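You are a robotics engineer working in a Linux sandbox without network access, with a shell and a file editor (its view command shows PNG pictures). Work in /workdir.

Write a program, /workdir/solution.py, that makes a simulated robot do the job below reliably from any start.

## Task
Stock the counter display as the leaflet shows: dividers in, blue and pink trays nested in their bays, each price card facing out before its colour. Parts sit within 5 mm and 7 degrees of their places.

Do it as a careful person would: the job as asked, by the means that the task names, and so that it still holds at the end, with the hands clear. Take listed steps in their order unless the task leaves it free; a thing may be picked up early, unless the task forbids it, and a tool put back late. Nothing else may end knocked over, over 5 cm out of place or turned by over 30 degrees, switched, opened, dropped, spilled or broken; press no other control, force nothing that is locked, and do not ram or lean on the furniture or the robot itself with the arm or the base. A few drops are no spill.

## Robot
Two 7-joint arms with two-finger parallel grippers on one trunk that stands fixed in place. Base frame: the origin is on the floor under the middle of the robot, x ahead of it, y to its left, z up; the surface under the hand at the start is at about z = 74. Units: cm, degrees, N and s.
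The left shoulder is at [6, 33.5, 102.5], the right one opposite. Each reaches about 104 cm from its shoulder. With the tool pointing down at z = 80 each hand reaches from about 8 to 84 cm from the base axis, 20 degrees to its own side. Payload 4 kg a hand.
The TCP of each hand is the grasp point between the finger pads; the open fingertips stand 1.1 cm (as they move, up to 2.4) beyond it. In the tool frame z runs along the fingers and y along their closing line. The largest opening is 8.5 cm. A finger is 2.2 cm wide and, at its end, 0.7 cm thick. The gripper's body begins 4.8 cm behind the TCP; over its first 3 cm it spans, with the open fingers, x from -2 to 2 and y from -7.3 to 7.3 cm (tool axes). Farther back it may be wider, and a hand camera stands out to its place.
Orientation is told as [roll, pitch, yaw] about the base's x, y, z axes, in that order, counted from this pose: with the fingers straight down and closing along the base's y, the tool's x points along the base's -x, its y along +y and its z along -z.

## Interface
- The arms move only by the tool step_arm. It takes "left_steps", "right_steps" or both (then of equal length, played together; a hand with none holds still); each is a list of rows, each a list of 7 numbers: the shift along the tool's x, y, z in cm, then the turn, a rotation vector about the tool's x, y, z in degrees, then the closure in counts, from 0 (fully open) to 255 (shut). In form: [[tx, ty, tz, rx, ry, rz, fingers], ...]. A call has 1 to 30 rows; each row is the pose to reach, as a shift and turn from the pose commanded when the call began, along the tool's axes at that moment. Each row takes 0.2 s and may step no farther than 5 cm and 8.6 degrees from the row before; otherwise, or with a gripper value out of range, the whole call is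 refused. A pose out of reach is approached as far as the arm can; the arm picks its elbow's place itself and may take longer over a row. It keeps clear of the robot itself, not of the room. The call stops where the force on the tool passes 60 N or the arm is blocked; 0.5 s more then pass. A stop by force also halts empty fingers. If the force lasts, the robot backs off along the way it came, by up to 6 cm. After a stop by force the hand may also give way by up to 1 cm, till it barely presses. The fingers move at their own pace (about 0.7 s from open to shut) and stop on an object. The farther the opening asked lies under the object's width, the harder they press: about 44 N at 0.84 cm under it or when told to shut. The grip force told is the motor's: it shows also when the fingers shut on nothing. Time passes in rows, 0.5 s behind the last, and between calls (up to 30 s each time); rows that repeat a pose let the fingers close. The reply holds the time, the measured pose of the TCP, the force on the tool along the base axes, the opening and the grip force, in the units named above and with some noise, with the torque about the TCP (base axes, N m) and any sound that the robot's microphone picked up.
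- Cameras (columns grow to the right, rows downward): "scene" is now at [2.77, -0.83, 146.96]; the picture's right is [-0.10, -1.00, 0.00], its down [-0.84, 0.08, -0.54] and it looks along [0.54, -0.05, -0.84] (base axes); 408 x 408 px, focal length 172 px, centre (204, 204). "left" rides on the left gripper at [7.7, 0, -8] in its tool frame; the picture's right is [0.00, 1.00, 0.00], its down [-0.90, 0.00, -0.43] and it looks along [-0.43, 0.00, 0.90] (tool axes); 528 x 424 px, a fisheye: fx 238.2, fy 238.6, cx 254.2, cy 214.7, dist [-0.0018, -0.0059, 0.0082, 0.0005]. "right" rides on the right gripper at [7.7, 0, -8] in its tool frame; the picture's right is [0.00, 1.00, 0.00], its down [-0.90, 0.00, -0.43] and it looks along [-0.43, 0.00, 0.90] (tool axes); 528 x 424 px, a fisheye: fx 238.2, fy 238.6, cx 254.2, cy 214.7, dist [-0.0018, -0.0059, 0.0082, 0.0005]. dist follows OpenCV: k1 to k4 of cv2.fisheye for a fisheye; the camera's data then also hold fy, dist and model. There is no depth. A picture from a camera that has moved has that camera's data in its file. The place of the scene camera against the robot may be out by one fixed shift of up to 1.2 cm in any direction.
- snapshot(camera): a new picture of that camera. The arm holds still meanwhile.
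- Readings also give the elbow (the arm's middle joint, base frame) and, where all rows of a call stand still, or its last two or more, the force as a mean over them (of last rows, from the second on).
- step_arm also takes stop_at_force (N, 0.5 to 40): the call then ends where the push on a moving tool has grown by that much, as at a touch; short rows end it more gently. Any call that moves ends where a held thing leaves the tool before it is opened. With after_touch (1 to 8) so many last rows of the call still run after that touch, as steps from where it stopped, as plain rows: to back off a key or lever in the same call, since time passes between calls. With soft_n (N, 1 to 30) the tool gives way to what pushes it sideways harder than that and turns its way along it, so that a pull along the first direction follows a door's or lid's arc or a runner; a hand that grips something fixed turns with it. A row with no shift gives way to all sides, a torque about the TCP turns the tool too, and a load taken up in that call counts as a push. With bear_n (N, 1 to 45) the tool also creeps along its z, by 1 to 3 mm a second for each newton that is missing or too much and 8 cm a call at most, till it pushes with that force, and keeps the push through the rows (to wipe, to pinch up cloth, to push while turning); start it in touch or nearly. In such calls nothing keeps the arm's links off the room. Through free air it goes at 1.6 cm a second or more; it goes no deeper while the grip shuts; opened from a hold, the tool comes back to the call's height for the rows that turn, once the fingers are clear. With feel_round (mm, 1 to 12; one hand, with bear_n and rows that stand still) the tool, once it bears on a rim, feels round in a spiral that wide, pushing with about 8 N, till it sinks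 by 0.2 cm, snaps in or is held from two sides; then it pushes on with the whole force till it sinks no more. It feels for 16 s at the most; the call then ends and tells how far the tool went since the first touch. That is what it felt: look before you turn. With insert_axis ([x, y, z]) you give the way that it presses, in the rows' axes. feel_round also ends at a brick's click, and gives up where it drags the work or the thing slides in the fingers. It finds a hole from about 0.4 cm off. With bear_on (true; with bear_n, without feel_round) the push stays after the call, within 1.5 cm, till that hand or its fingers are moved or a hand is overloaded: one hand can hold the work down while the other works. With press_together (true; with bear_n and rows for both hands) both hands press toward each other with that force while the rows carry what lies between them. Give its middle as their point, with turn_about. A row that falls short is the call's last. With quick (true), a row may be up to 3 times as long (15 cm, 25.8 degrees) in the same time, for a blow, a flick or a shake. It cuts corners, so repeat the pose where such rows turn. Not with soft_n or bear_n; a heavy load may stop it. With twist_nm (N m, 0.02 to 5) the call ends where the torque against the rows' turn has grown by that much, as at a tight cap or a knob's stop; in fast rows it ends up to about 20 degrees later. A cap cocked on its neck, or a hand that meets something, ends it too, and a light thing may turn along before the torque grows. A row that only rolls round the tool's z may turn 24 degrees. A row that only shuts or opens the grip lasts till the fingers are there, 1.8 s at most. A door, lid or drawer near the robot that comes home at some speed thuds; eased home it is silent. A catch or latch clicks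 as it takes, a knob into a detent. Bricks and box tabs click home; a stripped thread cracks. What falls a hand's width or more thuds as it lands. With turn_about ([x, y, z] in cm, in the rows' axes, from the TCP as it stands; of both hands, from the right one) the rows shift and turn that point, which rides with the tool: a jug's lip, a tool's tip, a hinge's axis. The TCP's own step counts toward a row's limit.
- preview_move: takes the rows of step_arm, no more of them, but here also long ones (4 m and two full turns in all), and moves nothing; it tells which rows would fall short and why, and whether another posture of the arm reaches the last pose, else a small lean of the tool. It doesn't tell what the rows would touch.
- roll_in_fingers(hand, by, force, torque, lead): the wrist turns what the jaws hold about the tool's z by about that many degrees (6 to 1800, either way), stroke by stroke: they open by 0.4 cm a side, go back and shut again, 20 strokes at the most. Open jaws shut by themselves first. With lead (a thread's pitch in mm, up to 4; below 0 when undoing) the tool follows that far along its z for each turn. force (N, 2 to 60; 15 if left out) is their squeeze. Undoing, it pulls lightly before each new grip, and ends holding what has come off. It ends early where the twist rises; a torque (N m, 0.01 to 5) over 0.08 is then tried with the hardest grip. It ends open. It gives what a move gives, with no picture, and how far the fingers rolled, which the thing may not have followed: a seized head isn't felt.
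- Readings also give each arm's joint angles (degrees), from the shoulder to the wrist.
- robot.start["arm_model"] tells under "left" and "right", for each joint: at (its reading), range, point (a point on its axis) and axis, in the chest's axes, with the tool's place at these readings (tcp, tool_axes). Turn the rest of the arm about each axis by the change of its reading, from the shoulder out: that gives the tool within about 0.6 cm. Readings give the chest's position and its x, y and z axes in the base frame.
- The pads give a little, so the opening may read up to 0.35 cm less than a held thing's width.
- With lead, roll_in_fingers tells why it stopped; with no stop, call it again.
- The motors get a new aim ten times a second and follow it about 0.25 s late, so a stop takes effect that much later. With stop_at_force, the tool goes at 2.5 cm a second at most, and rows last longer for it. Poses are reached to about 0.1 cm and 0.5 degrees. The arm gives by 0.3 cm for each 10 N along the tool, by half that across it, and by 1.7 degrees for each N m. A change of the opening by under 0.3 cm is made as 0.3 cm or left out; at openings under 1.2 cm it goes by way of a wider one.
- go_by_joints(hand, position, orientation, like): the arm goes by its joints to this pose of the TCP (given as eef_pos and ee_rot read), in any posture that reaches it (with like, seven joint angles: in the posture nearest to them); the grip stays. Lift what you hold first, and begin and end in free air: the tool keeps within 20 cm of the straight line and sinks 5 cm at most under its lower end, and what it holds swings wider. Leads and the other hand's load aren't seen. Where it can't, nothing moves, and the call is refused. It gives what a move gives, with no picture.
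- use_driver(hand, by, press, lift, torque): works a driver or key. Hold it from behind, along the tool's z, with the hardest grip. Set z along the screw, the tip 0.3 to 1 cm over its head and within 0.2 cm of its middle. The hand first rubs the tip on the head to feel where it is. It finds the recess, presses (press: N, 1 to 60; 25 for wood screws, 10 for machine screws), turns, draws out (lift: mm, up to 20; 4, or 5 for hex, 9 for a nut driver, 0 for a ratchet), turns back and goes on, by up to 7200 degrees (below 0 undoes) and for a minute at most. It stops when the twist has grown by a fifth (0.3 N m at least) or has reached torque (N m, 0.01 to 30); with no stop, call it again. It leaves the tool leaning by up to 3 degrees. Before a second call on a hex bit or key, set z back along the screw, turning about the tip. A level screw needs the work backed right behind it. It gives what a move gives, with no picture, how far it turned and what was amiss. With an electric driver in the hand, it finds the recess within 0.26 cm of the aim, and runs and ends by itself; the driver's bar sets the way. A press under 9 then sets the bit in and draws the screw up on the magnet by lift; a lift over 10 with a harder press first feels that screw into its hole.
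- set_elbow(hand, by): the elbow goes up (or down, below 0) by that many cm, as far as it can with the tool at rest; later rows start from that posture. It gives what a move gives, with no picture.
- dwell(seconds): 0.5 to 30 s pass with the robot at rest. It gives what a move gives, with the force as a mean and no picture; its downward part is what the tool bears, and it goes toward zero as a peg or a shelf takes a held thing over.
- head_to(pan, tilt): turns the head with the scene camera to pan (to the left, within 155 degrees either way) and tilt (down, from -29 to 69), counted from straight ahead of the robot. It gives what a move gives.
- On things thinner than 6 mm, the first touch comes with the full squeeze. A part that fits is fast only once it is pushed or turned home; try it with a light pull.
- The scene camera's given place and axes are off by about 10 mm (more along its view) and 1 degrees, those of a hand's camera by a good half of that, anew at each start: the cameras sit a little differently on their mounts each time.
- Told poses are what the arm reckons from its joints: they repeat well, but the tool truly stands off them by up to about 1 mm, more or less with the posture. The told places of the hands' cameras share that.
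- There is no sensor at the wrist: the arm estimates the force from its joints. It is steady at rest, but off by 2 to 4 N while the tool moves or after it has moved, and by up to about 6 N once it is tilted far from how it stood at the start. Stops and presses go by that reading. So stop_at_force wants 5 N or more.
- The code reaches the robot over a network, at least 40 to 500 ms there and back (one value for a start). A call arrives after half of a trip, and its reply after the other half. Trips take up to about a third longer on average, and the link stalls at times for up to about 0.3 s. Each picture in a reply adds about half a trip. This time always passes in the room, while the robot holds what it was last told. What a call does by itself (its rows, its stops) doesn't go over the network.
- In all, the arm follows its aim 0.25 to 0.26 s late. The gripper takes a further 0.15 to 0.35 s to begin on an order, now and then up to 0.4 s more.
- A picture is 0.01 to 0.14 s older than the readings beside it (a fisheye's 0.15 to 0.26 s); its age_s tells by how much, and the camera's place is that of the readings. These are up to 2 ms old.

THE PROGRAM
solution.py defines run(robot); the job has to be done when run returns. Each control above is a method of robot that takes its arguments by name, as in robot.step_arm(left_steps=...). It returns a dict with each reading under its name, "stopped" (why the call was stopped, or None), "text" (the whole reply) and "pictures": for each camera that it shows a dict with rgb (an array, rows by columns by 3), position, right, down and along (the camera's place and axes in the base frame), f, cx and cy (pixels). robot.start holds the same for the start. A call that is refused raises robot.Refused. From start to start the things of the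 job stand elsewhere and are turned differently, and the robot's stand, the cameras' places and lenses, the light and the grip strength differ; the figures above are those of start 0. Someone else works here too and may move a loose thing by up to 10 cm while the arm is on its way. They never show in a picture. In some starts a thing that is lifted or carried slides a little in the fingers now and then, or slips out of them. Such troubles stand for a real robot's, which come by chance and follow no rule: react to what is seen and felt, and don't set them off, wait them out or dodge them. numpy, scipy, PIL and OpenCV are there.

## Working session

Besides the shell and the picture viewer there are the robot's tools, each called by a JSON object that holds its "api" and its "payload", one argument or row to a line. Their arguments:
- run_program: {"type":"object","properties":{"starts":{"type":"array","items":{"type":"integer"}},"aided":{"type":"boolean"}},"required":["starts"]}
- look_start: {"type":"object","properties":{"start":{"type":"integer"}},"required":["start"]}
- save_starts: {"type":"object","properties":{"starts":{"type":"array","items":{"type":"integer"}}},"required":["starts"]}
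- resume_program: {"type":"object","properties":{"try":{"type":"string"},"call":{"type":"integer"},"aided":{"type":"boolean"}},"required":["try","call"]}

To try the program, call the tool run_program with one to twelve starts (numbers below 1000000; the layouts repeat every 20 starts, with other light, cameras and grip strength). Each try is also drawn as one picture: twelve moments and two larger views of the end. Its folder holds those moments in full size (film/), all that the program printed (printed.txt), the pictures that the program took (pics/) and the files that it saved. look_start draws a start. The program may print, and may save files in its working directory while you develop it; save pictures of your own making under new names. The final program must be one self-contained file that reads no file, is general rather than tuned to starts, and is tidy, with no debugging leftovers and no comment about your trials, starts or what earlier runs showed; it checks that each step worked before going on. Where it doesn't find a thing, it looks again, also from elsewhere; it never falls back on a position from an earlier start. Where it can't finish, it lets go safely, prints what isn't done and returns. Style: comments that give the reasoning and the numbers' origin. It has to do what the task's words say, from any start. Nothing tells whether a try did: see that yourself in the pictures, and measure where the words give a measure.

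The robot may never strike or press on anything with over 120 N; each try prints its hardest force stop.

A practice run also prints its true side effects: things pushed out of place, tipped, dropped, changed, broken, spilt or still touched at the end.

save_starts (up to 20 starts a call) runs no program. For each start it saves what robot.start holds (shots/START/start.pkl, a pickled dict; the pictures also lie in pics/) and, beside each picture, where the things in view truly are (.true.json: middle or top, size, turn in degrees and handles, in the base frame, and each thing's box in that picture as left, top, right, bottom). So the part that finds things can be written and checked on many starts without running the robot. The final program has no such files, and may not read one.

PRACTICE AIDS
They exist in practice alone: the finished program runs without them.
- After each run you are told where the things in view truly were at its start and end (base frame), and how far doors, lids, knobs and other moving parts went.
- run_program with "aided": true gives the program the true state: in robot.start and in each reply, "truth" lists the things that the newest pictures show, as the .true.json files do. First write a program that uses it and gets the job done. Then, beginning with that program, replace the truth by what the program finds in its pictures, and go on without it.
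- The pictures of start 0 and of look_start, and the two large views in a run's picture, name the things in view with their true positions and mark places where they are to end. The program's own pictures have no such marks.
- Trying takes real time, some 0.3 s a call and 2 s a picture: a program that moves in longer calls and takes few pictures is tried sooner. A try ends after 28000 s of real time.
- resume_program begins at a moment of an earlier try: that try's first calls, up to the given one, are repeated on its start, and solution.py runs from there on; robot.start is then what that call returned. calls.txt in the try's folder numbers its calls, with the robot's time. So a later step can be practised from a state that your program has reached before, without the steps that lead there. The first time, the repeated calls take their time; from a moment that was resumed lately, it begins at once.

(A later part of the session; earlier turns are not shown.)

{"api": "run_program", "payload": {
  "starts": [420,421,422,423,424,425,426,427,428,429,430,431]
}}

```text
start 420: the program ran to its end; ended at 864 s after 439 calls; force stops 0; side effects: none; picture: runs/032_start420/film.png
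truly, at the start (base frame, cm): shelf divider middle [39.9, -13.1, 76.5], turned -90.0 degrees; shelf divider middle [44.5, -5.4, 76.5], turned -89.0 degrees; shelf divider middle [48.9, -2.7, 76.5], turned -85.0 degrees; snack tray middle [70.6, 18.1, 75.9], turned 92.0 degrees; snack tray middle [48.3, -47.3, 75.9], turned 69.0 degrees; snack tray middle [53.2, 36.3, 75.9], turned 124.0 degrees; snack tray middle [78.3, -30.6, 75.9], turned -102.0 degrees; snack tray middle [50.0, 18.8, 75.9], turned -101.0 degrees; snack tray middle [47.4, -30.9, 75.9], turned -81.0 degrees; snack tray middle [79.6, 36.7, 75.9], turned 91.0 degrees; price card middle [82.4, -46.9, 77.1], turned -88.0 degrees; price card middle [77.4, -47.1, 77.1], turned -88.0 degrees; counter display middle [62.7, -7.0, 79.0], turned -90.0 degrees
truly, at the end (base frame, cm): shelf divider middle [63.0, -19.8, 78.7], turned 0.0 degrees; shelf divider middle [63.1, -7.0, 78.7], turned 0.0 degrees; shelf divider middle [63.1, 5.8, 78.7], turned 0.0 degrees; snack tray middle [63.0, -0.7, 79.2], turned 90.0 degrees; snack tray middle [63.0, -0.7, 79.8], turned -90.0 degrees; snack tray middle [63.0, -0.7, 78.1], turned 90.0 degrees; snack tray middle [63.0, -0.7, 78.7], turned -90.0 degrees; snack tray middle [63.0, -13.5, 78.7], turned -89.0 degrees; snack tray middle [63.0, -13.5, 78.1], turned 91.0 degrees; snack tray middle [63.0, -13.5, 79.2], turned 91.0 degrees; price card middle [52.9, -0.6, 76.9], turned -90.0 degrees; price card middle [52.9, -13.3, 76.9], turned -90.0 degrees
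The display is stocked.

start 421: the program ran to its end; ended at 1300 s after 670 calls; force stops 1, the hardest at 60 N; side effects: none; picture: runs/032_start421/film.png
truly, at the start (base frame, cm): shelf divider middle [35.7, 8.4, 76.5], turned 71.0 degrees; shelf divider middle [34.9, -18.3, 76.5], turned -88.0 degrees; shelf divider middle [43.2, -18.8, 76.5], turned 101.0 degrees; snack tray middle [73.6, 13.0, 75.9], turned -83.0 degrees; snack tray middle [38.3, -54.7, 75.9], turned 177.0 degrees; snack tray middle [49.5, 31.2, 75.9], turned 104.0 degrees; snack tray middle [63.9, -34.7, 75.9], turned -92.0 degrees; snack tray middle [50.0, 15.4, 75.9], turned -82.0 degrees; snack tray middle [45.7, -37.5, 75.9], turned -78.0 degrees; snack tray middle [76.6, 30.0, 75.9], turned 60.0 degrees; price card middle [65.2, -48.4, 77.1], turned -68.0 degrees; price card middle [60.6, -50.2, 77.1], turned -68.0 degrees; counter display middle [57.7, -12.0, 79.0], turned -90.0 degrees; ticket block middle [62.9, -49.3, 75.0], turned -68.0 degrees; leaflet middle [87.8, -16.2, 87.3], turned -88.0 degrees
truly, at the end (base frame, cm): shelf divider middle [58.0, -12.0, 78.7], turned 0.0 degrees; shelf divider middle [58.0, 0.8, 78.7], turned 0.0 degrees; shelf divider middle [58.1, -24.8, 78.7], turned 180.0 degrees; snack tray middle [58.0, -5.5, 78.7], turned -90.0 degrees; snack tray middle [58.0, -5.5, 79.2], turned 90.0 degrees; snack tray middle [58.0, -5.6, 78.1], turned -90.0 degrees; snack tray middle [58.0, -5.5, 79.8], turned -90.0 degrees; snack tray middle [58.1, -18.4, 78.1], turned -90.0 degrees; snack tray middle [58.1, -18.4, 79.2], turned 90.0 degrees; snack tray middle [58.1, -18.4, 78.7], turned 90.0 degrees; price card middle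 [47.9, -5.7, 76.9], turned -90.0 degrees; price card middle [48.0, -18.5, 76.9], turned -90.0 degrees
the blue card slipped out of the fingers; looking again
The display is stocked.

start 422: the program ran to its end; ended at 1150 s after 590 calls; force stops 0; side effects: none; picture: runs/032_start422/film.png
truly, at the start (base frame, cm): shelf divider middle [25.4, 2.1, 76.5], turned 90.0 degrees; shelf divider middle [29.6, 1.3, 76.5], turned -87.0 degrees; shelf divider middle [34.1, 2.0, 76.5], turned -91.0 degrees; snack tray middle [54.9, 25.5, 75.9], turned -93.0 degrees; snack tray middle [41.7, -43.1, 75.9], turned 178.0 degrees; snack tray middle [33.4, 45.8, 75.9], turned 92.0 degrees; snack tray middle [61.5, -21.2, 75.9], turned -81.0 degrees; snack tray middle [34.6, 28.1, 75.9], turned -74.0 degrees; snack tray middle [33.6, -24.6, 75.9], turned -75.0 degrees; snack tray middle [59.6, 52.5, 75.9], turned -66.0 degrees; price card middle [66.1, -34.3, 77.1], turned -67.0 degrees; price card middle [61.5, -36.2, 77.1], turned -67.0 degrees; counter display middle [47.7, 3.0, 79.0], turned -90.0 degrees; leaflet middle [78.4, 10.6, 87.3], turned -97.0 degrees
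truly, at the end (base frame, cm): shelf divider middle [48.0, -9.7, 78.7], turned 0.0 degrees; shelf divider middle [48.0, 15.8, 78.7], turned 0.0 degrees; shelf divider middle [48.1, 3.1, 78.7], turned -180.0 degrees; snack tray middle [48.1, 9.4, 79.2], turned -91.0 degrees; snack tray middle [48.0, 9.4, 78.1], turned -91.0 degrees; snack tray middle [48.1, 9.4, 78.7], turned -91.0 degrees; snack tray middle [48.1, 9.4, 79.8], turned -91.0 degrees; snack tray middle [48.1, -3.4, 78.7], turned -90.0 degrees; snack tray middle [48.1, -3.4, 78.1], turned 90.0 degrees; snack tray middle [48.1, -3.4, 79.2], turned -90.0 degrees; price card middle [38.0, 9.5, 76.9], turned -90.0 degrees; price card middle [38.0, -3.5, 76.9], turned -90.0 degrees
the left hand did not get through; looking again
the blue card does not go into its place; looking again
The display is stocked.

start 423: the program ran to its end; ended at 934 s after 446 calls; force stops 0; side effects: none; picture: runs/032_start423/film.png
truly, at the start (base frame, cm): shelf divider middle [21.8, -14.3, 76.5], turned -90.0 degrees; shelf divider middle [25.7, -17.1, 76.5], turned -87.0 degrees; shelf divider middle [32.7, -19.6, 76.5], turned -85.0 degrees; snack tray middle [54.1, 7.8, 75.9], turned -87.0 degrees; snack tray middle [32.4, -62.6, 75.9], turned 9.0 degrees; snack tray middle [40.0, 31.3, 75.9], turned -169.0 degrees; snack tray middle [54.2, -41.1, 75.9], turned -89.0 degrees; snack tray middle [29.8, 6.8, 75.9], turned -89.0 degrees; snack tray middle [32.3, -42.4, 75.9], turned -70.0 degrees; snack tray middle [71.9, 26.1, 75.9], turned 154.0 degrees; price card middle [64.2, -55.7, 77.1], turned -114.0 degrees; price card middle [59.6, -53.7, 77.1], turned -114.0 degrees; counter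 display middle [47.7, -17.0, 79.0], turned -90.0 degrees; leaflet middle [77.5, -12.1, 87.3], turned -99.0 degrees; ticket block middle [61.9, -54.7, 75.0], turned -114.0 degrees
truly, at the end (base frame, cm): shelf divider middle [48.1, -17.0, 78.7], turned -180.0 degrees; shelf divider middle [48.0, -4.2, 78.7], turned -180.0 degrees; shelf divider middle [48.0, -29.8, 78.7], turned 0.0 degrees; snack tray middle [48.0, -10.6, 78.7], turned -90.0 degrees; snack tray middle [48.0, -10.5, 79.2], turned 90.0 degrees; snack tray middle [48.0, -10.6, 78.1], turned -90.0 degrees; snack tray middle [48.0, -10.5, 79.8], turned -90.0 degrees; snack tray middle [48.0, -23.4, 78.1], turned 90.0 degrees; snack tray middle [48.0, -23.4, 79.2], turned 90.0 degrees; snack tray middle [48.0, -23.4, 78.7], turned 90.0 degrees; price card middle [38.0, -10.7, 76.9], turned -90.0 degrees; price card middle [38.0, -23.3, 76.9], turned -90.0 degrees
The display is stocked.

start 424: the program ran to its end; ended at 964 s after 457 calls; force stops 0; side effects: none; picture: runs/032_start424/film.png
truly, at the start (base frame, cm): shelf divider middle [31.2, -18.6, 76.5], turned -91.0 degrees; shelf divider middle [36.8, 0.0, 76.5], turned -84.0 degrees; shelf divider middle [43.1, -6.5, 76.5], turned -79.0 degrees; snack tray middle [63.0, 24.5, 75.9], turned -108.0 degrees; snack tray middle [51.1, -49.3, 75.9], turned 100.0 degrees; snack tray middle [44.2, 43.1, 75.9], turned 20.0 degrees; snack tray middle [64.3, -28.6, 75.9], turned -90.0 degrees; snack tray middle [38.9, 22.3, 75.9], turned -84.0 degrees; snack tray middle [43.6, -26.6, 75.9], turned -95.0 degrees; snack tray middle [73.0, 44.5, 75.9], turned -174.0 degrees; price card middle [74.8, -41.2,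 77.1], turned -91.0 degrees; price card middle [69.8, -41.1, 77.1], turned -91.0 degrees; counter display middle [57.7, -2.0, 79.0], turned -90.0 degrees; ticket block middle [72.3, -41.2, 75.0], turned -91.0 degrees
truly, at the end (base frame, cm): shelf divider middle [58.0, 10.8, 78.7], turned 0.0 degrees; shelf divider middle [58.0, -1.9, 78.7], turned 0.0 degrees; shelf divider middle [58.0, -14.8, 78.7], turned 0.0 degrees; snack tray middle [58.0, 4.3, 79.2], turned -90.0 degrees; snack tray middle [58.0, 4.3, 78.7], turned 90.0 degrees; snack tray middle [58.0, 4.3, 78.1], turned 90.0 degrees; snack tray middle [58.0, 4.4, 79.8], turned -90.0 degrees; snack tray middle [57.9, -8.4, 78.1], turned 90.0 degrees; snack tray middle [57.9, -8.4, 78.7], turned -90.0 degrees; snack tray middle [57.9, -8.4, 79.2], turned 90.0 degrees; price card middle [48.1, 4.4, 76.9], turned -90.0 degrees; price card middle [48.0, -8.5, 76.9], turned -90.0 degrees
The display is stocked.

start 425: the program ran to its end; ended at 1005 s after 479 calls; force stops 0; side effects: none; picture: runs/032_start425/film.png
truly, at the start (base frame, cm): shelf divider middle [29.2, -0.1, 76.5], turned 91.0 degrees; shelf divider middle [33.3, 0.5, 76.5], turned -94.0 degrees; shelf divider middle [38.6, 5.1, 76.5], turned -83.0 degrees; snack tray middle [65.1, 27.0, 75.9], turned -89.0 degrees; snack tray middle [43.4, -43.8, 75.9], turned 97.0 degrees; snack tray middle [37.2, 51.1, 75.9], turned -21.0 degrees; snack tray middle [61.3, -21.0, 75.9], turned -89.0 degrees; snack tray middle [40.5, 27.7, 75.9], turned 86.0 degrees; snack tray middle [43.4, -19.3, 75.9], turned 84.0 degrees; snack tray middle [72.0, 42.5, 75.9], turned 172.0 degrees; price card middle [71.0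, -33.3, 77.1], turned -66.0 degrees; price card middle [66.5, -35.4, 77.1], turned -66.0 degrees; counter display middle [52.7, 3.0, 79.0], turned -90.0 degrees; leaflet middle [81.7, -5.9, 87.3], turned -92.0 degrees; ticket block middle [68.8, -34.3, 75.0], turned -66.0 degrees
truly, at the end (base frame, cm): shelf divider middle [53.0, -9.8, 78.7], turned -180.0 degrees; shelf divider middle [53.0, 3.0, 78.7], turned 0.0 degrees; shelf divider middle [53.1, 15.8, 78.7], turned 0.0 degrees; snack tray middle [53.1, 9.4, 79.2], turned -90.0 degrees; snack tray middle [53.0, 9.4, 78.1], turned -90.0 degrees; snack tray middle [53.0, 9.4, 78.7], turned -90.0 degrees; snack tray middle [53.1, 9.4, 79.8], turned -90.0 degrees; snack tray middle [53.0, -3.3, 78.1], turned -89.0 degrees; snack tray middle [53.0, -3.3, 78.7], turned 91.0 degrees; snack tray middle [53.0, -3.3, 79.2], turned 91.0 degrees; price card middle [43.0, 9.3, 76.9], turned -90.0 degrees; price card middle [43.0, -3.3, 76.9], turned -90.0 degrees
the fingers missed the blue tray; looking again
The display is stocked.

start 426: the program ran to its end; ended at 979 s after 443 calls; force stops 0; side effects: none; picture: runs/032_start426/film.png
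truly, at the start (base frame, cm): shelf divider middle [38.5, 19.0, 76.5], turned 92.0 degrees; shelf divider middle [43.4, -1.5, 76.5], turned -83.0 degrees; shelf divider middle [49.3, 3.3, 76.5], turned -86.0 degrees; snack tray middle [70.0, 27.1, 75.9], turned -82.0 degrees; snack tray middle [56.2, -49.6, 75.9], turned -96.0 degrees; snack tray middle [59.2, 46.4, 75.9], turned -161.0 degrees; snack tray middle [71.5, -23.8, 75.9], turned 105.0 degrees; snack tray middle [49.8, 25.2, 75.9], turned -86.0 degrees; snack tray middle [51.7, -29.5, 75.9], turned 158.0 degrees; snack tray middle [77.5, 47.3, 75.9], turned 37.0 degrees; price card middle [76.3, -38.1, 77.1], turned -80.0 degrees; price card middle [71.3, -38.9, 77.1], turned -80.0 degrees; counter display middle [62.7, 3.0, 79.0], turned -90.0 degrees
truly, at the end (base frame, cm): shelf divider middle [63.1, 3.0, 78.7], turned 180.0 degrees; shelf divider middle [63.1, -9.8, 78.7], turned 0.0 degrees; shelf divider middle [63.0, 15.8, 78.7], turned 0.0 degrees; snack tray middle [63.1, 9.4, 79.2], turned -90.0 degrees; snack tray middle [63.1, 9.4, 79.8], turned 90.0 degrees; snack tray middle [63.1, 9.3, 78.1], turned -90.0 degrees; snack tray middle [63.1, 9.3, 78.7], turned 90.0 degrees; snack tray middle [63.0, -3.4, 78.7], turned -90.0 degrees; snack tray middle [63.0, -3.4, 78.1], turned 90.0 degrees; snack tray middle [63.0, -3.4, 79.2], turned 90.0 degrees; price card middle [53.0, 9.5, 76.9], turned -90.0 degrees; price card middle [53.0, -3.3, 76.9], turned -90.0 degrees
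The display is stocked.

start 427: the program ran to its end; ended at 1087 s after 570 calls; force stops 0; side effects: none; picture: runs/032_start427/film.png
truly, at the start (base frame, cm): shelf divider middle [22.2, -2.4, 76.5], turned 75.0 degrees; shelf divider middle [28.7, -14.9, 76.5], turned -89.0 degrees; shelf divider middle [34.2, -20.8, 76.5], turned -92.0 degrees; snack tray middle [61.0, 6.0, 75.9], turned -104.0 degrees; snack tray middle [42.5, -61.0, 75.9], turned 81.0 degrees; snack tray middle [37.9, 23.3, 75.9], turned 5.0 degrees; snack tray middle [50.0, -40.7, 75.9], turned -79.0 degrees; snack tray middle [35.8, 5.7, 75.9], turned -97.0 degrees; snack tray middle [31.1, -40.9, 75.9], turned -90.0 degrees; snack tray middle [66.1, 25.2, 75.9], turned -102.0 degrees; price card middle [62.0, -56.1, 77.1], turned -77.0 degrees; price card middle [57.1, -57.2, 77.1], turned -77.0 degrees; counter display middle [47.7, -17.0, 79.0], turned -90.0 degrees; leaflet middle [79.5, -26.5, 87.3], turned -89.0 degrees; ticket block middle [59.5, -56.6, 75.0], turned -77.0 degrees
truly, at the end (base frame, cm): shelf divider middle [48.1, -29.8, 78.7], turned 0.0 degrees; shelf divider middle [48.1, -17.0, 78.7], turned -180.0 degrees; shelf divider middle [48.1, -4.2, 78.7], turned -180.0 degrees; snack tray middle [48.0, -10.5, 78.7], turned -90.0 degrees; snack tray middle [48.0, -10.4, 79.8], turned -90.0 degrees; snack tray middle [48.0, -10.5, 78.1], turned 90.0 degrees; snack tray middle [48.0, -10.5, 79.2], turned 90.0 degrees; snack tray middle [48.1, -23.4, 78.1], turned 91.0 degrees; snack tray middle [48.1, -23.4, 79.2], turned 90.0 degrees; snack tray middle [48.1, -23.4, 78.7], turned -89.0 degrees; price card middle [38.0, -10.6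, 76.9], turned -90.0 degrees; price card middle [38.0, -23.5, 76.9], turned -90.0 degrees; ticket block middle [59.5, -56.6, 75.0], turned -78.0 degrees
the pink tray is not where it was; looking again
the blue tray slipped out of the fingers; looking again
the blue tray slipped out of the fingers; looking again
The display is stocked.

start 428: the program ran to its end; ended at 841 s after 449 calls; force stops 0; side effects: none; picture: runs/032_start428/film.png
truly, at the start (base frame, cm): shelf divider middle [21.9, -7.7, 76.5], turned 102.0 degrees; shelf divider middle [29.0, -3.7, 76.5], turned -84.0 degrees; shelf divider middle [35.0, -0.6, 76.5], turned -90.0 degrees; snack tray middle [56.9, 25.1, 75.9], turned 135.0 degrees; snack tray middle [34.6, -49.5, 75.9], turned 101.0 degrees; snack tray middle [37.0, 42.8, 75.9], turned -87.0 degrees; snack tray middle [57.9, -26.8, 75.9], turned -66.0 degrees; snack tray middle [37.5, 23.7, 75.9], turned -93.0 degrees; snack tray middle [35.5, -29.6, 75.9], turned -48.0 degrees; snack tray middle [60.8, 43.7, 75.9], turned 78.0 degrees; price card middle [54.6, -41.2, 77.1], turned -86.0 degrees; price card middle [49.6, -41.5, 77.1], turned -86.0 degrees; counter display middle [47.7, -2.0, 79.0], turned -90.0 degrees; ticket block middle [52.1, -41.4, 75.0], turned -86.0 degrees
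truly, at the end (base frame, cm): shelf divider middle [48.0, -2.0, 78.7], turned 0.0 degrees; shelf divider middle [48.0, -14.7, 78.7], turned 0.0 degrees; shelf divider middle [47.9, 10.8, 78.7], turned 0.0 degrees; snack tray middle [47.8, 4.4, 78.1], turned 90.0 degrees; snack tray middle [47.8, 4.5, 79.2], turned -90.0 degrees; snack tray middle [47.8, 4.4, 78.7], turned 90.0 degrees; snack tray middle [47.9, 4.5, 79.8], turned -90.0 degrees; snack tray middle [47.9, -8.4, 78.1], turned 90.0 degrees; snack tray middle [47.9, -8.4, 78.7], turned 90.0 degrees; snack tray middle [48.0, -8.4, 79.2], turned 90.0 degrees; price card middle [37.9, 4.4, 76.9], turned -90.0 degrees; price card middle [38.0, -8.4, 76.9], turned -90.0 degrees; ticket block middle [52.1, -41.4, 75.0], turned -86.0 degrees
The display is stocked.

start 429: the program ran to its end; ended at 831 s after 442 calls; force stops 0; side effects: none; picture: runs/032_start429/film.png
truly, at the start (base frame, cm): shelf divider middle [38.9, -15.4, 76.5], turned -93.0 degrees; shelf divider middle [44.7, -6.1, 76.5], turned -93.0 degrees; shelf divider middle [49.0, -6.9, 76.5], turned -92.0 degrees; snack tray middle [69.8, 19.7, 75.9], turned 173.0 degrees; snack tray middle [45.3, -50.0, 75.9], turned -27.0 degrees; snack tray middle [51.9, 39.7, 75.9], turned 116.0 degrees; snack tray middle [72.9, -31.4, 75.9], turned -96.0 degrees; snack tray middle [43.1, 16.5, 75.9], turned -11.0 degrees; snack tray middle [51.3, -33.5, 75.9], turned -88.0 degrees; snack tray middle [83.1, 41.5, 75.9], turned 22.0 degrees; price card middle [63.7, -47.4, 77.1], turned -119.0 degrees; price card middle [59.4, -44.9, 77.1], turned -119.0 degrees; counter display middle [62.7, -7.0, 79.0], turned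 -90.0 degrees; ticket block middle [61.6, -46.1, 75.0], turned -119.0 degrees
truly, at the end (base frame, cm): shelf divider middle [63.1, -19.8, 78.7], turned 0.0 degrees; shelf divider middle [63.1, -6.9, 78.7], turned 0.0 degrees; shelf divider middle [62.9, 5.9, 78.7], turned -180.0 degrees; snack tray middle [63.0, -0.7, 78.7], turned -90.0 degrees; snack tray middle [63.0, -0.7, 79.2], turned 90.0 degrees; snack tray middle [63.0, -0.7, 78.1], turned 90.0 degrees; snack tray middle [63.0, -0.7, 79.8], turned -90.0 degrees; snack tray middle [63.0, -13.4, 78.1], turned 90.0 degrees; snack tray middle [63.0, -13.3, 78.7], turned -90.0 degrees; snack tray middle [63.0, -13.4, 79.2], turned 90.0 degrees; price card middle [53.0, -0.6, 76.9], turned -90.0 degrees; price card middle [52.9, -13.3, 76.9], turned -90.0 degrees
The display is stocked.

start 430: the program ran to its end; ended at 836 s after 444 calls; force stops 0; side effects: none; picture: runs/032_start430/film.png
truly, at the start (base frame, cm): shelf divider middle [32.5, -3.6, 76.5], turned -77.0 degrees; shelf divider middle [39.2, 0.8, 76.5], turned -88.0 degrees; shelf divider middle [44.0, 1.1, 76.5], turned -87.0 degrees; snack tray middle [68.6, 22.3, 75.9], turned -93.0 degrees; snack tray middle [48.3, -47.9, 75.9], turned -53.0 degrees; snack tray middle [40.5, 44.9, 75.9], turned -78.0 degrees; snack tray middle [65.2, -24.7, 75.9], turned -90.0 degrees; snack tray middle [49.2, 24.2, 75.9], turned -87.0 degrees; snack tray middle [45.8, -30.8, 75.9], turned -96.0 degrees; snack tray middle [61.4, 41.9, 75.9], turned 56.0 degrees; price card middle [66.6, -41.9, 77.1], turned -94.0 degrees; price card middle [61.7, -41.6, 77.1], turned -94.0 degrees; counter display middle [57.7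, -2.0, 79.0], turned -90.0 degrees
truly, at the end (base frame, cm): shelf divider middle [58.0, -14.7, 78.7], turned 0.0 degrees; shelf divider middle [58.1, -2.0, 78.7], turned 0.0 degrees; shelf divider middle [58.1, 10.8, 78.7], turned 0.0 degrees; snack tray middle [58.1, 4.5, 79.8], turned -90.0 degrees; snack tray middle [58.1, 4.5, 78.1], turned -90.0 degrees; snack tray middle [58.1, 4.5, 78.7], turned 90.0 degrees; snack tray middle [58.1, 4.5, 79.2], turned -90.0 degrees; snack tray middle [58.0, -8.4, 79.2], turned -90.0 degrees; snack tray middle [57.9, -8.3, 78.1], turned -90.0 degrees; snack tray middle [58.0, -8.3, 78.7], turned 90.0 degrees; price card middle [47.9, 4.3, 76.9], turned -90.0 degrees; price card middle [47.9, -8.4, 76.9], turned -90.0 degrees
The display is stocked.

start 431: the program ran to its end; ended at 1311 s after 760 calls; force stops 0; side effects: none; picture: runs/032_start431/film.png
truly, at the start (base frame, cm): shelf divider middle [28.2, -16.5, 76.5], turned 95.0 degrees; shelf divider middle [34.1, -13.6, 76.5], turned -83.0 degrees; shelf divider middle [38.6, -12.0, 76.5], turned -90.0 degrees; snack tray middle [60.6, 12.8, 75.9], turned -74.0 degrees; snack tray middle [41.3, -56.3, 75.9], turned 96.0 degrees; snack tray middle [35.5, 34.0, 75.9], turned 85.0 degrees; snack tray middle [75.5, -33.2, 75.9], turned -104.0 degrees; snack tray middle [38.7, 15.2, 75.9], turned -84.0 degrees; snack tray middle [36.9, -37.6, 75.9], turned -117.0 degrees; snack tray middle [56.2, 31.1, 75.9], turned 176.0 degrees; price card middle [69.5, -51.8, 77.1], turned -123.0 degrees; price card middle [65.3, -49.1, 77.1], turned -123.0 degrees; counter display middle [52.7, -12.0, 79.0], turned -90.0 degrees; ticket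 block middle [67.4, -50.4, 75.0], turned -123.0 degrees
truly, at the end (base frame, cm): shelf divider middle [53.0, 0.8, 78.7], turned -180.0 degrees; shelf divider middle [53.1, -11.9, 78.7], turned 0.0 degrees; shelf divider middle [53.1, -24.8, 78.7], turned 0.0 degrees; snack tray middle [53.1, -5.8, 79.2], turned -90.0 degrees; snack tray middle [53.1, -5.7, 78.7], turned 90.0 degrees; snack tray middle [53.1, -5.7, 78.1], turned -90.0 degrees; snack tray middle [53.1, -5.7, 79.8], turned -90.0 degrees; snack tray middle [52.8, -18.3, 79.2], turned 90.0 degrees; snack tray middle [52.8, -18.3, 78.7], turned -90.0 degrees; snack tray middle [52.8, -18.3, 78.1], turned -90.0 degrees; price card middle [32.0, -8.9, 74.1], turned 173.0 degrees; price card middle [65.2, -49.0, 77.1], turned -123.0 degrees
the blue card slipped out of the fingers; looking again
no blue card can be taken; looking again
no blue card can be taken; looking again
no blue card can be taken; looking again
no blue card can be taken; looking again
no blue card can be taken; looking again
no blue card can be taken; looking again
no blue card can be taken; looking again
no blue card can be taken; looking again
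Stopping: no blue card could be put in
Not done: blue card, pink card
```

```bash
cd /workdir; ls; wc -l src/*; cat runs/032_start431/log.txt | tail -150
```

```text
__pycache__
a.txt
b.txt
build.sh
dev.py
ed.py
ends.py
ev.sh
fit1.pkl
fit2.pkl
lg.sh
m.sh
mkexp.py
mock.py
mont.py
off.py
old
pics
replay.py
runs
shots
solution.py
src
start0
t10.py
t11.py
t12.py
t13.py
t14.py
t15.py
t16.py
t17.py
t18.py
t19.py
t20.py
t21.py
t22.py
t23.py
t24.py
t25.py
t26.py
t27.py
t28.py
t29.py
t30.py
t31.py
t32.py
t33.py
t34.py
t35.py
t36.py
t37.py
t38.py
t39.py
t40.py
t41.py
t42.py
t43.py
t44.py
t45.py
t46.py
t47.py
t48.py
t49.py
t5.py
t50.py
t51.py
t52.py
t53.py
t54.py
t55.py
t56.py
t57.py
t58.py
t59.py
t6.py
t60.py
t61.py
t62.py
t63.py
t64.py
t65.py
t66.py
t67.py
t68.py
t7.py
t8.py
t9.py
tail_dev.py
tail_survey.py
tr.sh
truth.py
v
v1.py
v2.py
v3.py
v4.py
v5.py
   69 src/a_geometry.py
  309 src/b_vision.py
   86 src/c_models.py
  119 src/d_search.py
  226 src/e_arm.py
  121 src/f_room.py
  101 src/g_parts.py
  305 src/h_survey.py
  217 src/i_plan.py
  283 src/j_job.py
   19 src/z_run.py
 1855 total
713  1209      not workable left [45.04 55.08] 89
713  1209      not workable left [49.04 55.09] 29
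713  1209      not workable left [49.04 55.09] 31
713  1209      not workable left [45.04 55.08] 33
713  1209      not workable left [49.04 55.09] 89
713  1209      not workable left [49.04 55.09] 33
713  1209      not workable left [29.04 55.06] 35
713  1209      not workable left [33.04 55.06] 35
713  1209      not workable left [37.04 55.07] 35
713  1209      not workable left [41.04 55.08] 35
713  1209      not workable left [45.04 55.08] 35
714  1209      not workable left [49.04 55.09] 35
714  1209    ledge False
714  1209  choose RAISED Trouble('no blue card can be taken')
714  1209  recover place[-10.06   6.4    0.6 ]
714  1209    free_hand
714  1209    review [32.02 -8.82 74.35]
726  1268      refit blue card[ 31.73 -11.1   74.34 -74.68 -65.95 -74.45] 3 share 1.00 
729  1274      not workable left [26.85 52.85] 0
730  1274      not workable left [26.85 48.85] 36
730  1274      not workable left [26.85 52.85] 36
731  1274      not workable left [26.85 52.85] 2
732  1274      not workable left [26.85 52.85] 18
733  1274      not workable left [26.85 52.85] 72
734  1274      not workable left [26.85 48.85] 38
735  1274      not workable left [26.85 52.85] 38
736  1274      not workable left [26.85 52.85] 4
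737  1274      not workable left [26.85 52.85] 20
738  1274      not workable left [26.85 48.85] 40
739  1274      not workable left [26.85 48.85] 42
739  1274      not workable left [41.04 55.08] 83
739  1274      not workable left [37.04 55.07] 83
739  1274      not workable left [33.04 55.06] 83
739  1274      not workable left [45.04 55.08] 83
739  1274      not workable left [37.04 55.07] 85
739  1274      not workable left [33.04 55.06] 85
739  1274      not workable left [41.04 55.08] 85
739  1274      not workable left [29.04 55.06] 85
739  1274      not workable left [45.04 55.08] 85
740  1274      not workable left [26.85 48.85] 78
740  1274      not workable left [29.04 55.06] 83
741  1274      not workable left [26.85 48.85] 44
741  1274      not workable left [33.04 55.06] 87
741  1274      not workable left [29.04 55.06] 87
741  1274      not workable left [37.04 55.07] 87
741  1274      not workable left [41.04 55.08] 87
741  1274      not workable left [41.04 55.08] 29
741  1274      not workable left [37.04 55.07] 29
741  1274      not workable left [49.04 55.09] 85
741  1274      not workable left [45.04 55.08] 87
741  1274      not workable left [33.04 55.06] 29
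741  1274      not workable left [45.04 55.08] 29
741  1274      not workable left [49.04 55.09] 83
741  1274      not workable left [37.04 55.07] 31
742  1274      not workable left [26.85 48.85] 26
742  1274      not workable left [33.04 55.06] 31
742  1274      not workable left [41.04 55.08] 31
742  1274      not workable left [29.04 55.06] 31
742  1274      not workable left [45.04 55.08] 31
743  1274      not workable left [26.85 48.85] 80
743  1274      not workable left [29.04 55.06] 29
743  1274      not workable left [49.04 55.09] 87
743  1274      not workable left [29.04 55.06] 89
743  1274      not workable left [33.04 55.06] 89
743  1274      not workable left [37.04 55.07] 89
743  1274      not workable left [41.04 55.08] 89
743  1274      not workable left [33.04 55.06] 33
743  1274      not workable left [29.04 55.06] 33
743  1274      not workable left [37.04 55.07] 33
743  1274      not workable left [41.04 55.08] 33
743  1274      not workable left [45.04 55.08] 89
743  1274      not workable left [49.04 55.09] 29
743  1274      not workable left [49.04 55.09] 31
743  1274      not workable left [45.04 55.08] 33
743  1274      not workable left [49.04 55.09] 89
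743  1274      not workable left [49.04 55.09] 33
743  1274      not workable left [29.04 55.06] 35
743  1274      not workable left [33.04 55.06] 35
743  1274      not workable left [37.04 55.07] 35
743  1274      not workable left [41.04 55.08] 35
743  1274      not workable left [45.04 55.08] 35
744  1274      not workable left [49.04 55.09] 35
744  1274    ledge False
745  1274      not workable left [26.85 52.85] 0
746  1274      not workable left [26.85 48.85] 36
746  1274      not workable left [26.85 52.85] 36
747  1274      not workable left [26.85 52.85] 2
748  1274      not workable left [26.85 52.85] 18
749  1274      not workable left [26.85 52.85] 72
750  1274      not workable left [26.85 48.85] 38
751  1274      not workable left [26.85 52.85] 38
752  1274      not workable left [26.85 52.85] 4
753  1274      not workable left [26.85 52.85] 20
754  1274      not workable left [26.85 48.85] 40
755  1274      not workable left [26.85 48.85] 42
755  1274      not workable left [41.04 55.08] 83
755  1274      not workable left [37.04 55.07] 83
755  1274      not workable left [33.04 55.06] 83
755  1274      not workable left [45.04 55.08] 83
755  1274      not workable left [37.04 55.07] 85
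755  1274      not workable left [33.04 55.06] 85
755  1274      not workable left [41.04 55.08] 85
755  1274      not workable left [29.04 55.06] 85
755  1274      not workable left [45.04 55.08] 85
756  1274      not workable left [26.85 48.85] 78
756  1274      not workable left [29.04 55.06] 83
757  1274      not workable left [26.85 48.85] 44
757  1274      not workable left [33.04 55.06] 87
757  1274      not workable left [29.04 55.06] 87
757  1274      not workable left [37.04 55.07] 87
757  1274      not workable left [41.04 55.08] 87
757  1274      not workable left [41.04 55.08] 29
757  1274      not workable left [37.04 55.07] 29
757  1274      not workable left [49.04 55.09] 85
757  1274      not workable left [45.04 55.08] 87
757  1274      not workable left [33.04 55.06] 29
757  1274      not workable left [45.04 55.08] 29
757  1274      not workable left [49.04 55.09] 83
757  1274      not workable left [37.04 55.07] 31
758  1274      not workable left [26.85 48.85] 26
758  1274      not workable left [33.04 55.06] 31
758  1274      not workable left [41.04 55.08] 31
758  1274      not workable left [29.04 55.06] 31
758  1274      not workable left [45.04 55.08] 31
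759  1274      not workable left [26.85 48.85] 80
759  1274      not workable left [29.04 55.06] 29
759  1274      not workable left [49.04 55.09] 87
759  1274      not workable left [29.04 55.06] 89
759  1274      not workable left [33.04 55.06] 89
759  1274      not workable left [37.04 55.07] 89
759  1274      not workable left [41.04 55.08] 89
759  1274      not workable left [33.04 55.06] 33
759  1274      not workable left [29.04 55.06] 33
759  1274      not workable left [37.04 55.07] 33
759  1274      not workable left [41.04 55.08] 33
759  1274      not workable left [45.04 55.08] 89
759  1274      not workable left [49.04 55.09] 29
759  1274      not workable left [49.04 55.09] 31
759  1274      not workable left [45.04 55.08] 33
759  1274      not workable left [49.04 55.09] 89
759  1274      not workable left [49.04 55.09] 33
759  1274      not workable left [29.04 55.06] 35
759  1274      not workable left [33.04 55.06] 35
759  1274      not workable left [37.04 55.07] 35
759  1274      not workable left [41.04 55.08] 35
759  1274      not workable left [45.04 55.08] 35
760  1274      not workable left [49.04 55.09] 35
760  1274    ledge False
760  1274  choose RAISED Trouble('no blue card can be taken')
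760  1274  cpu 302.26549624300003
```

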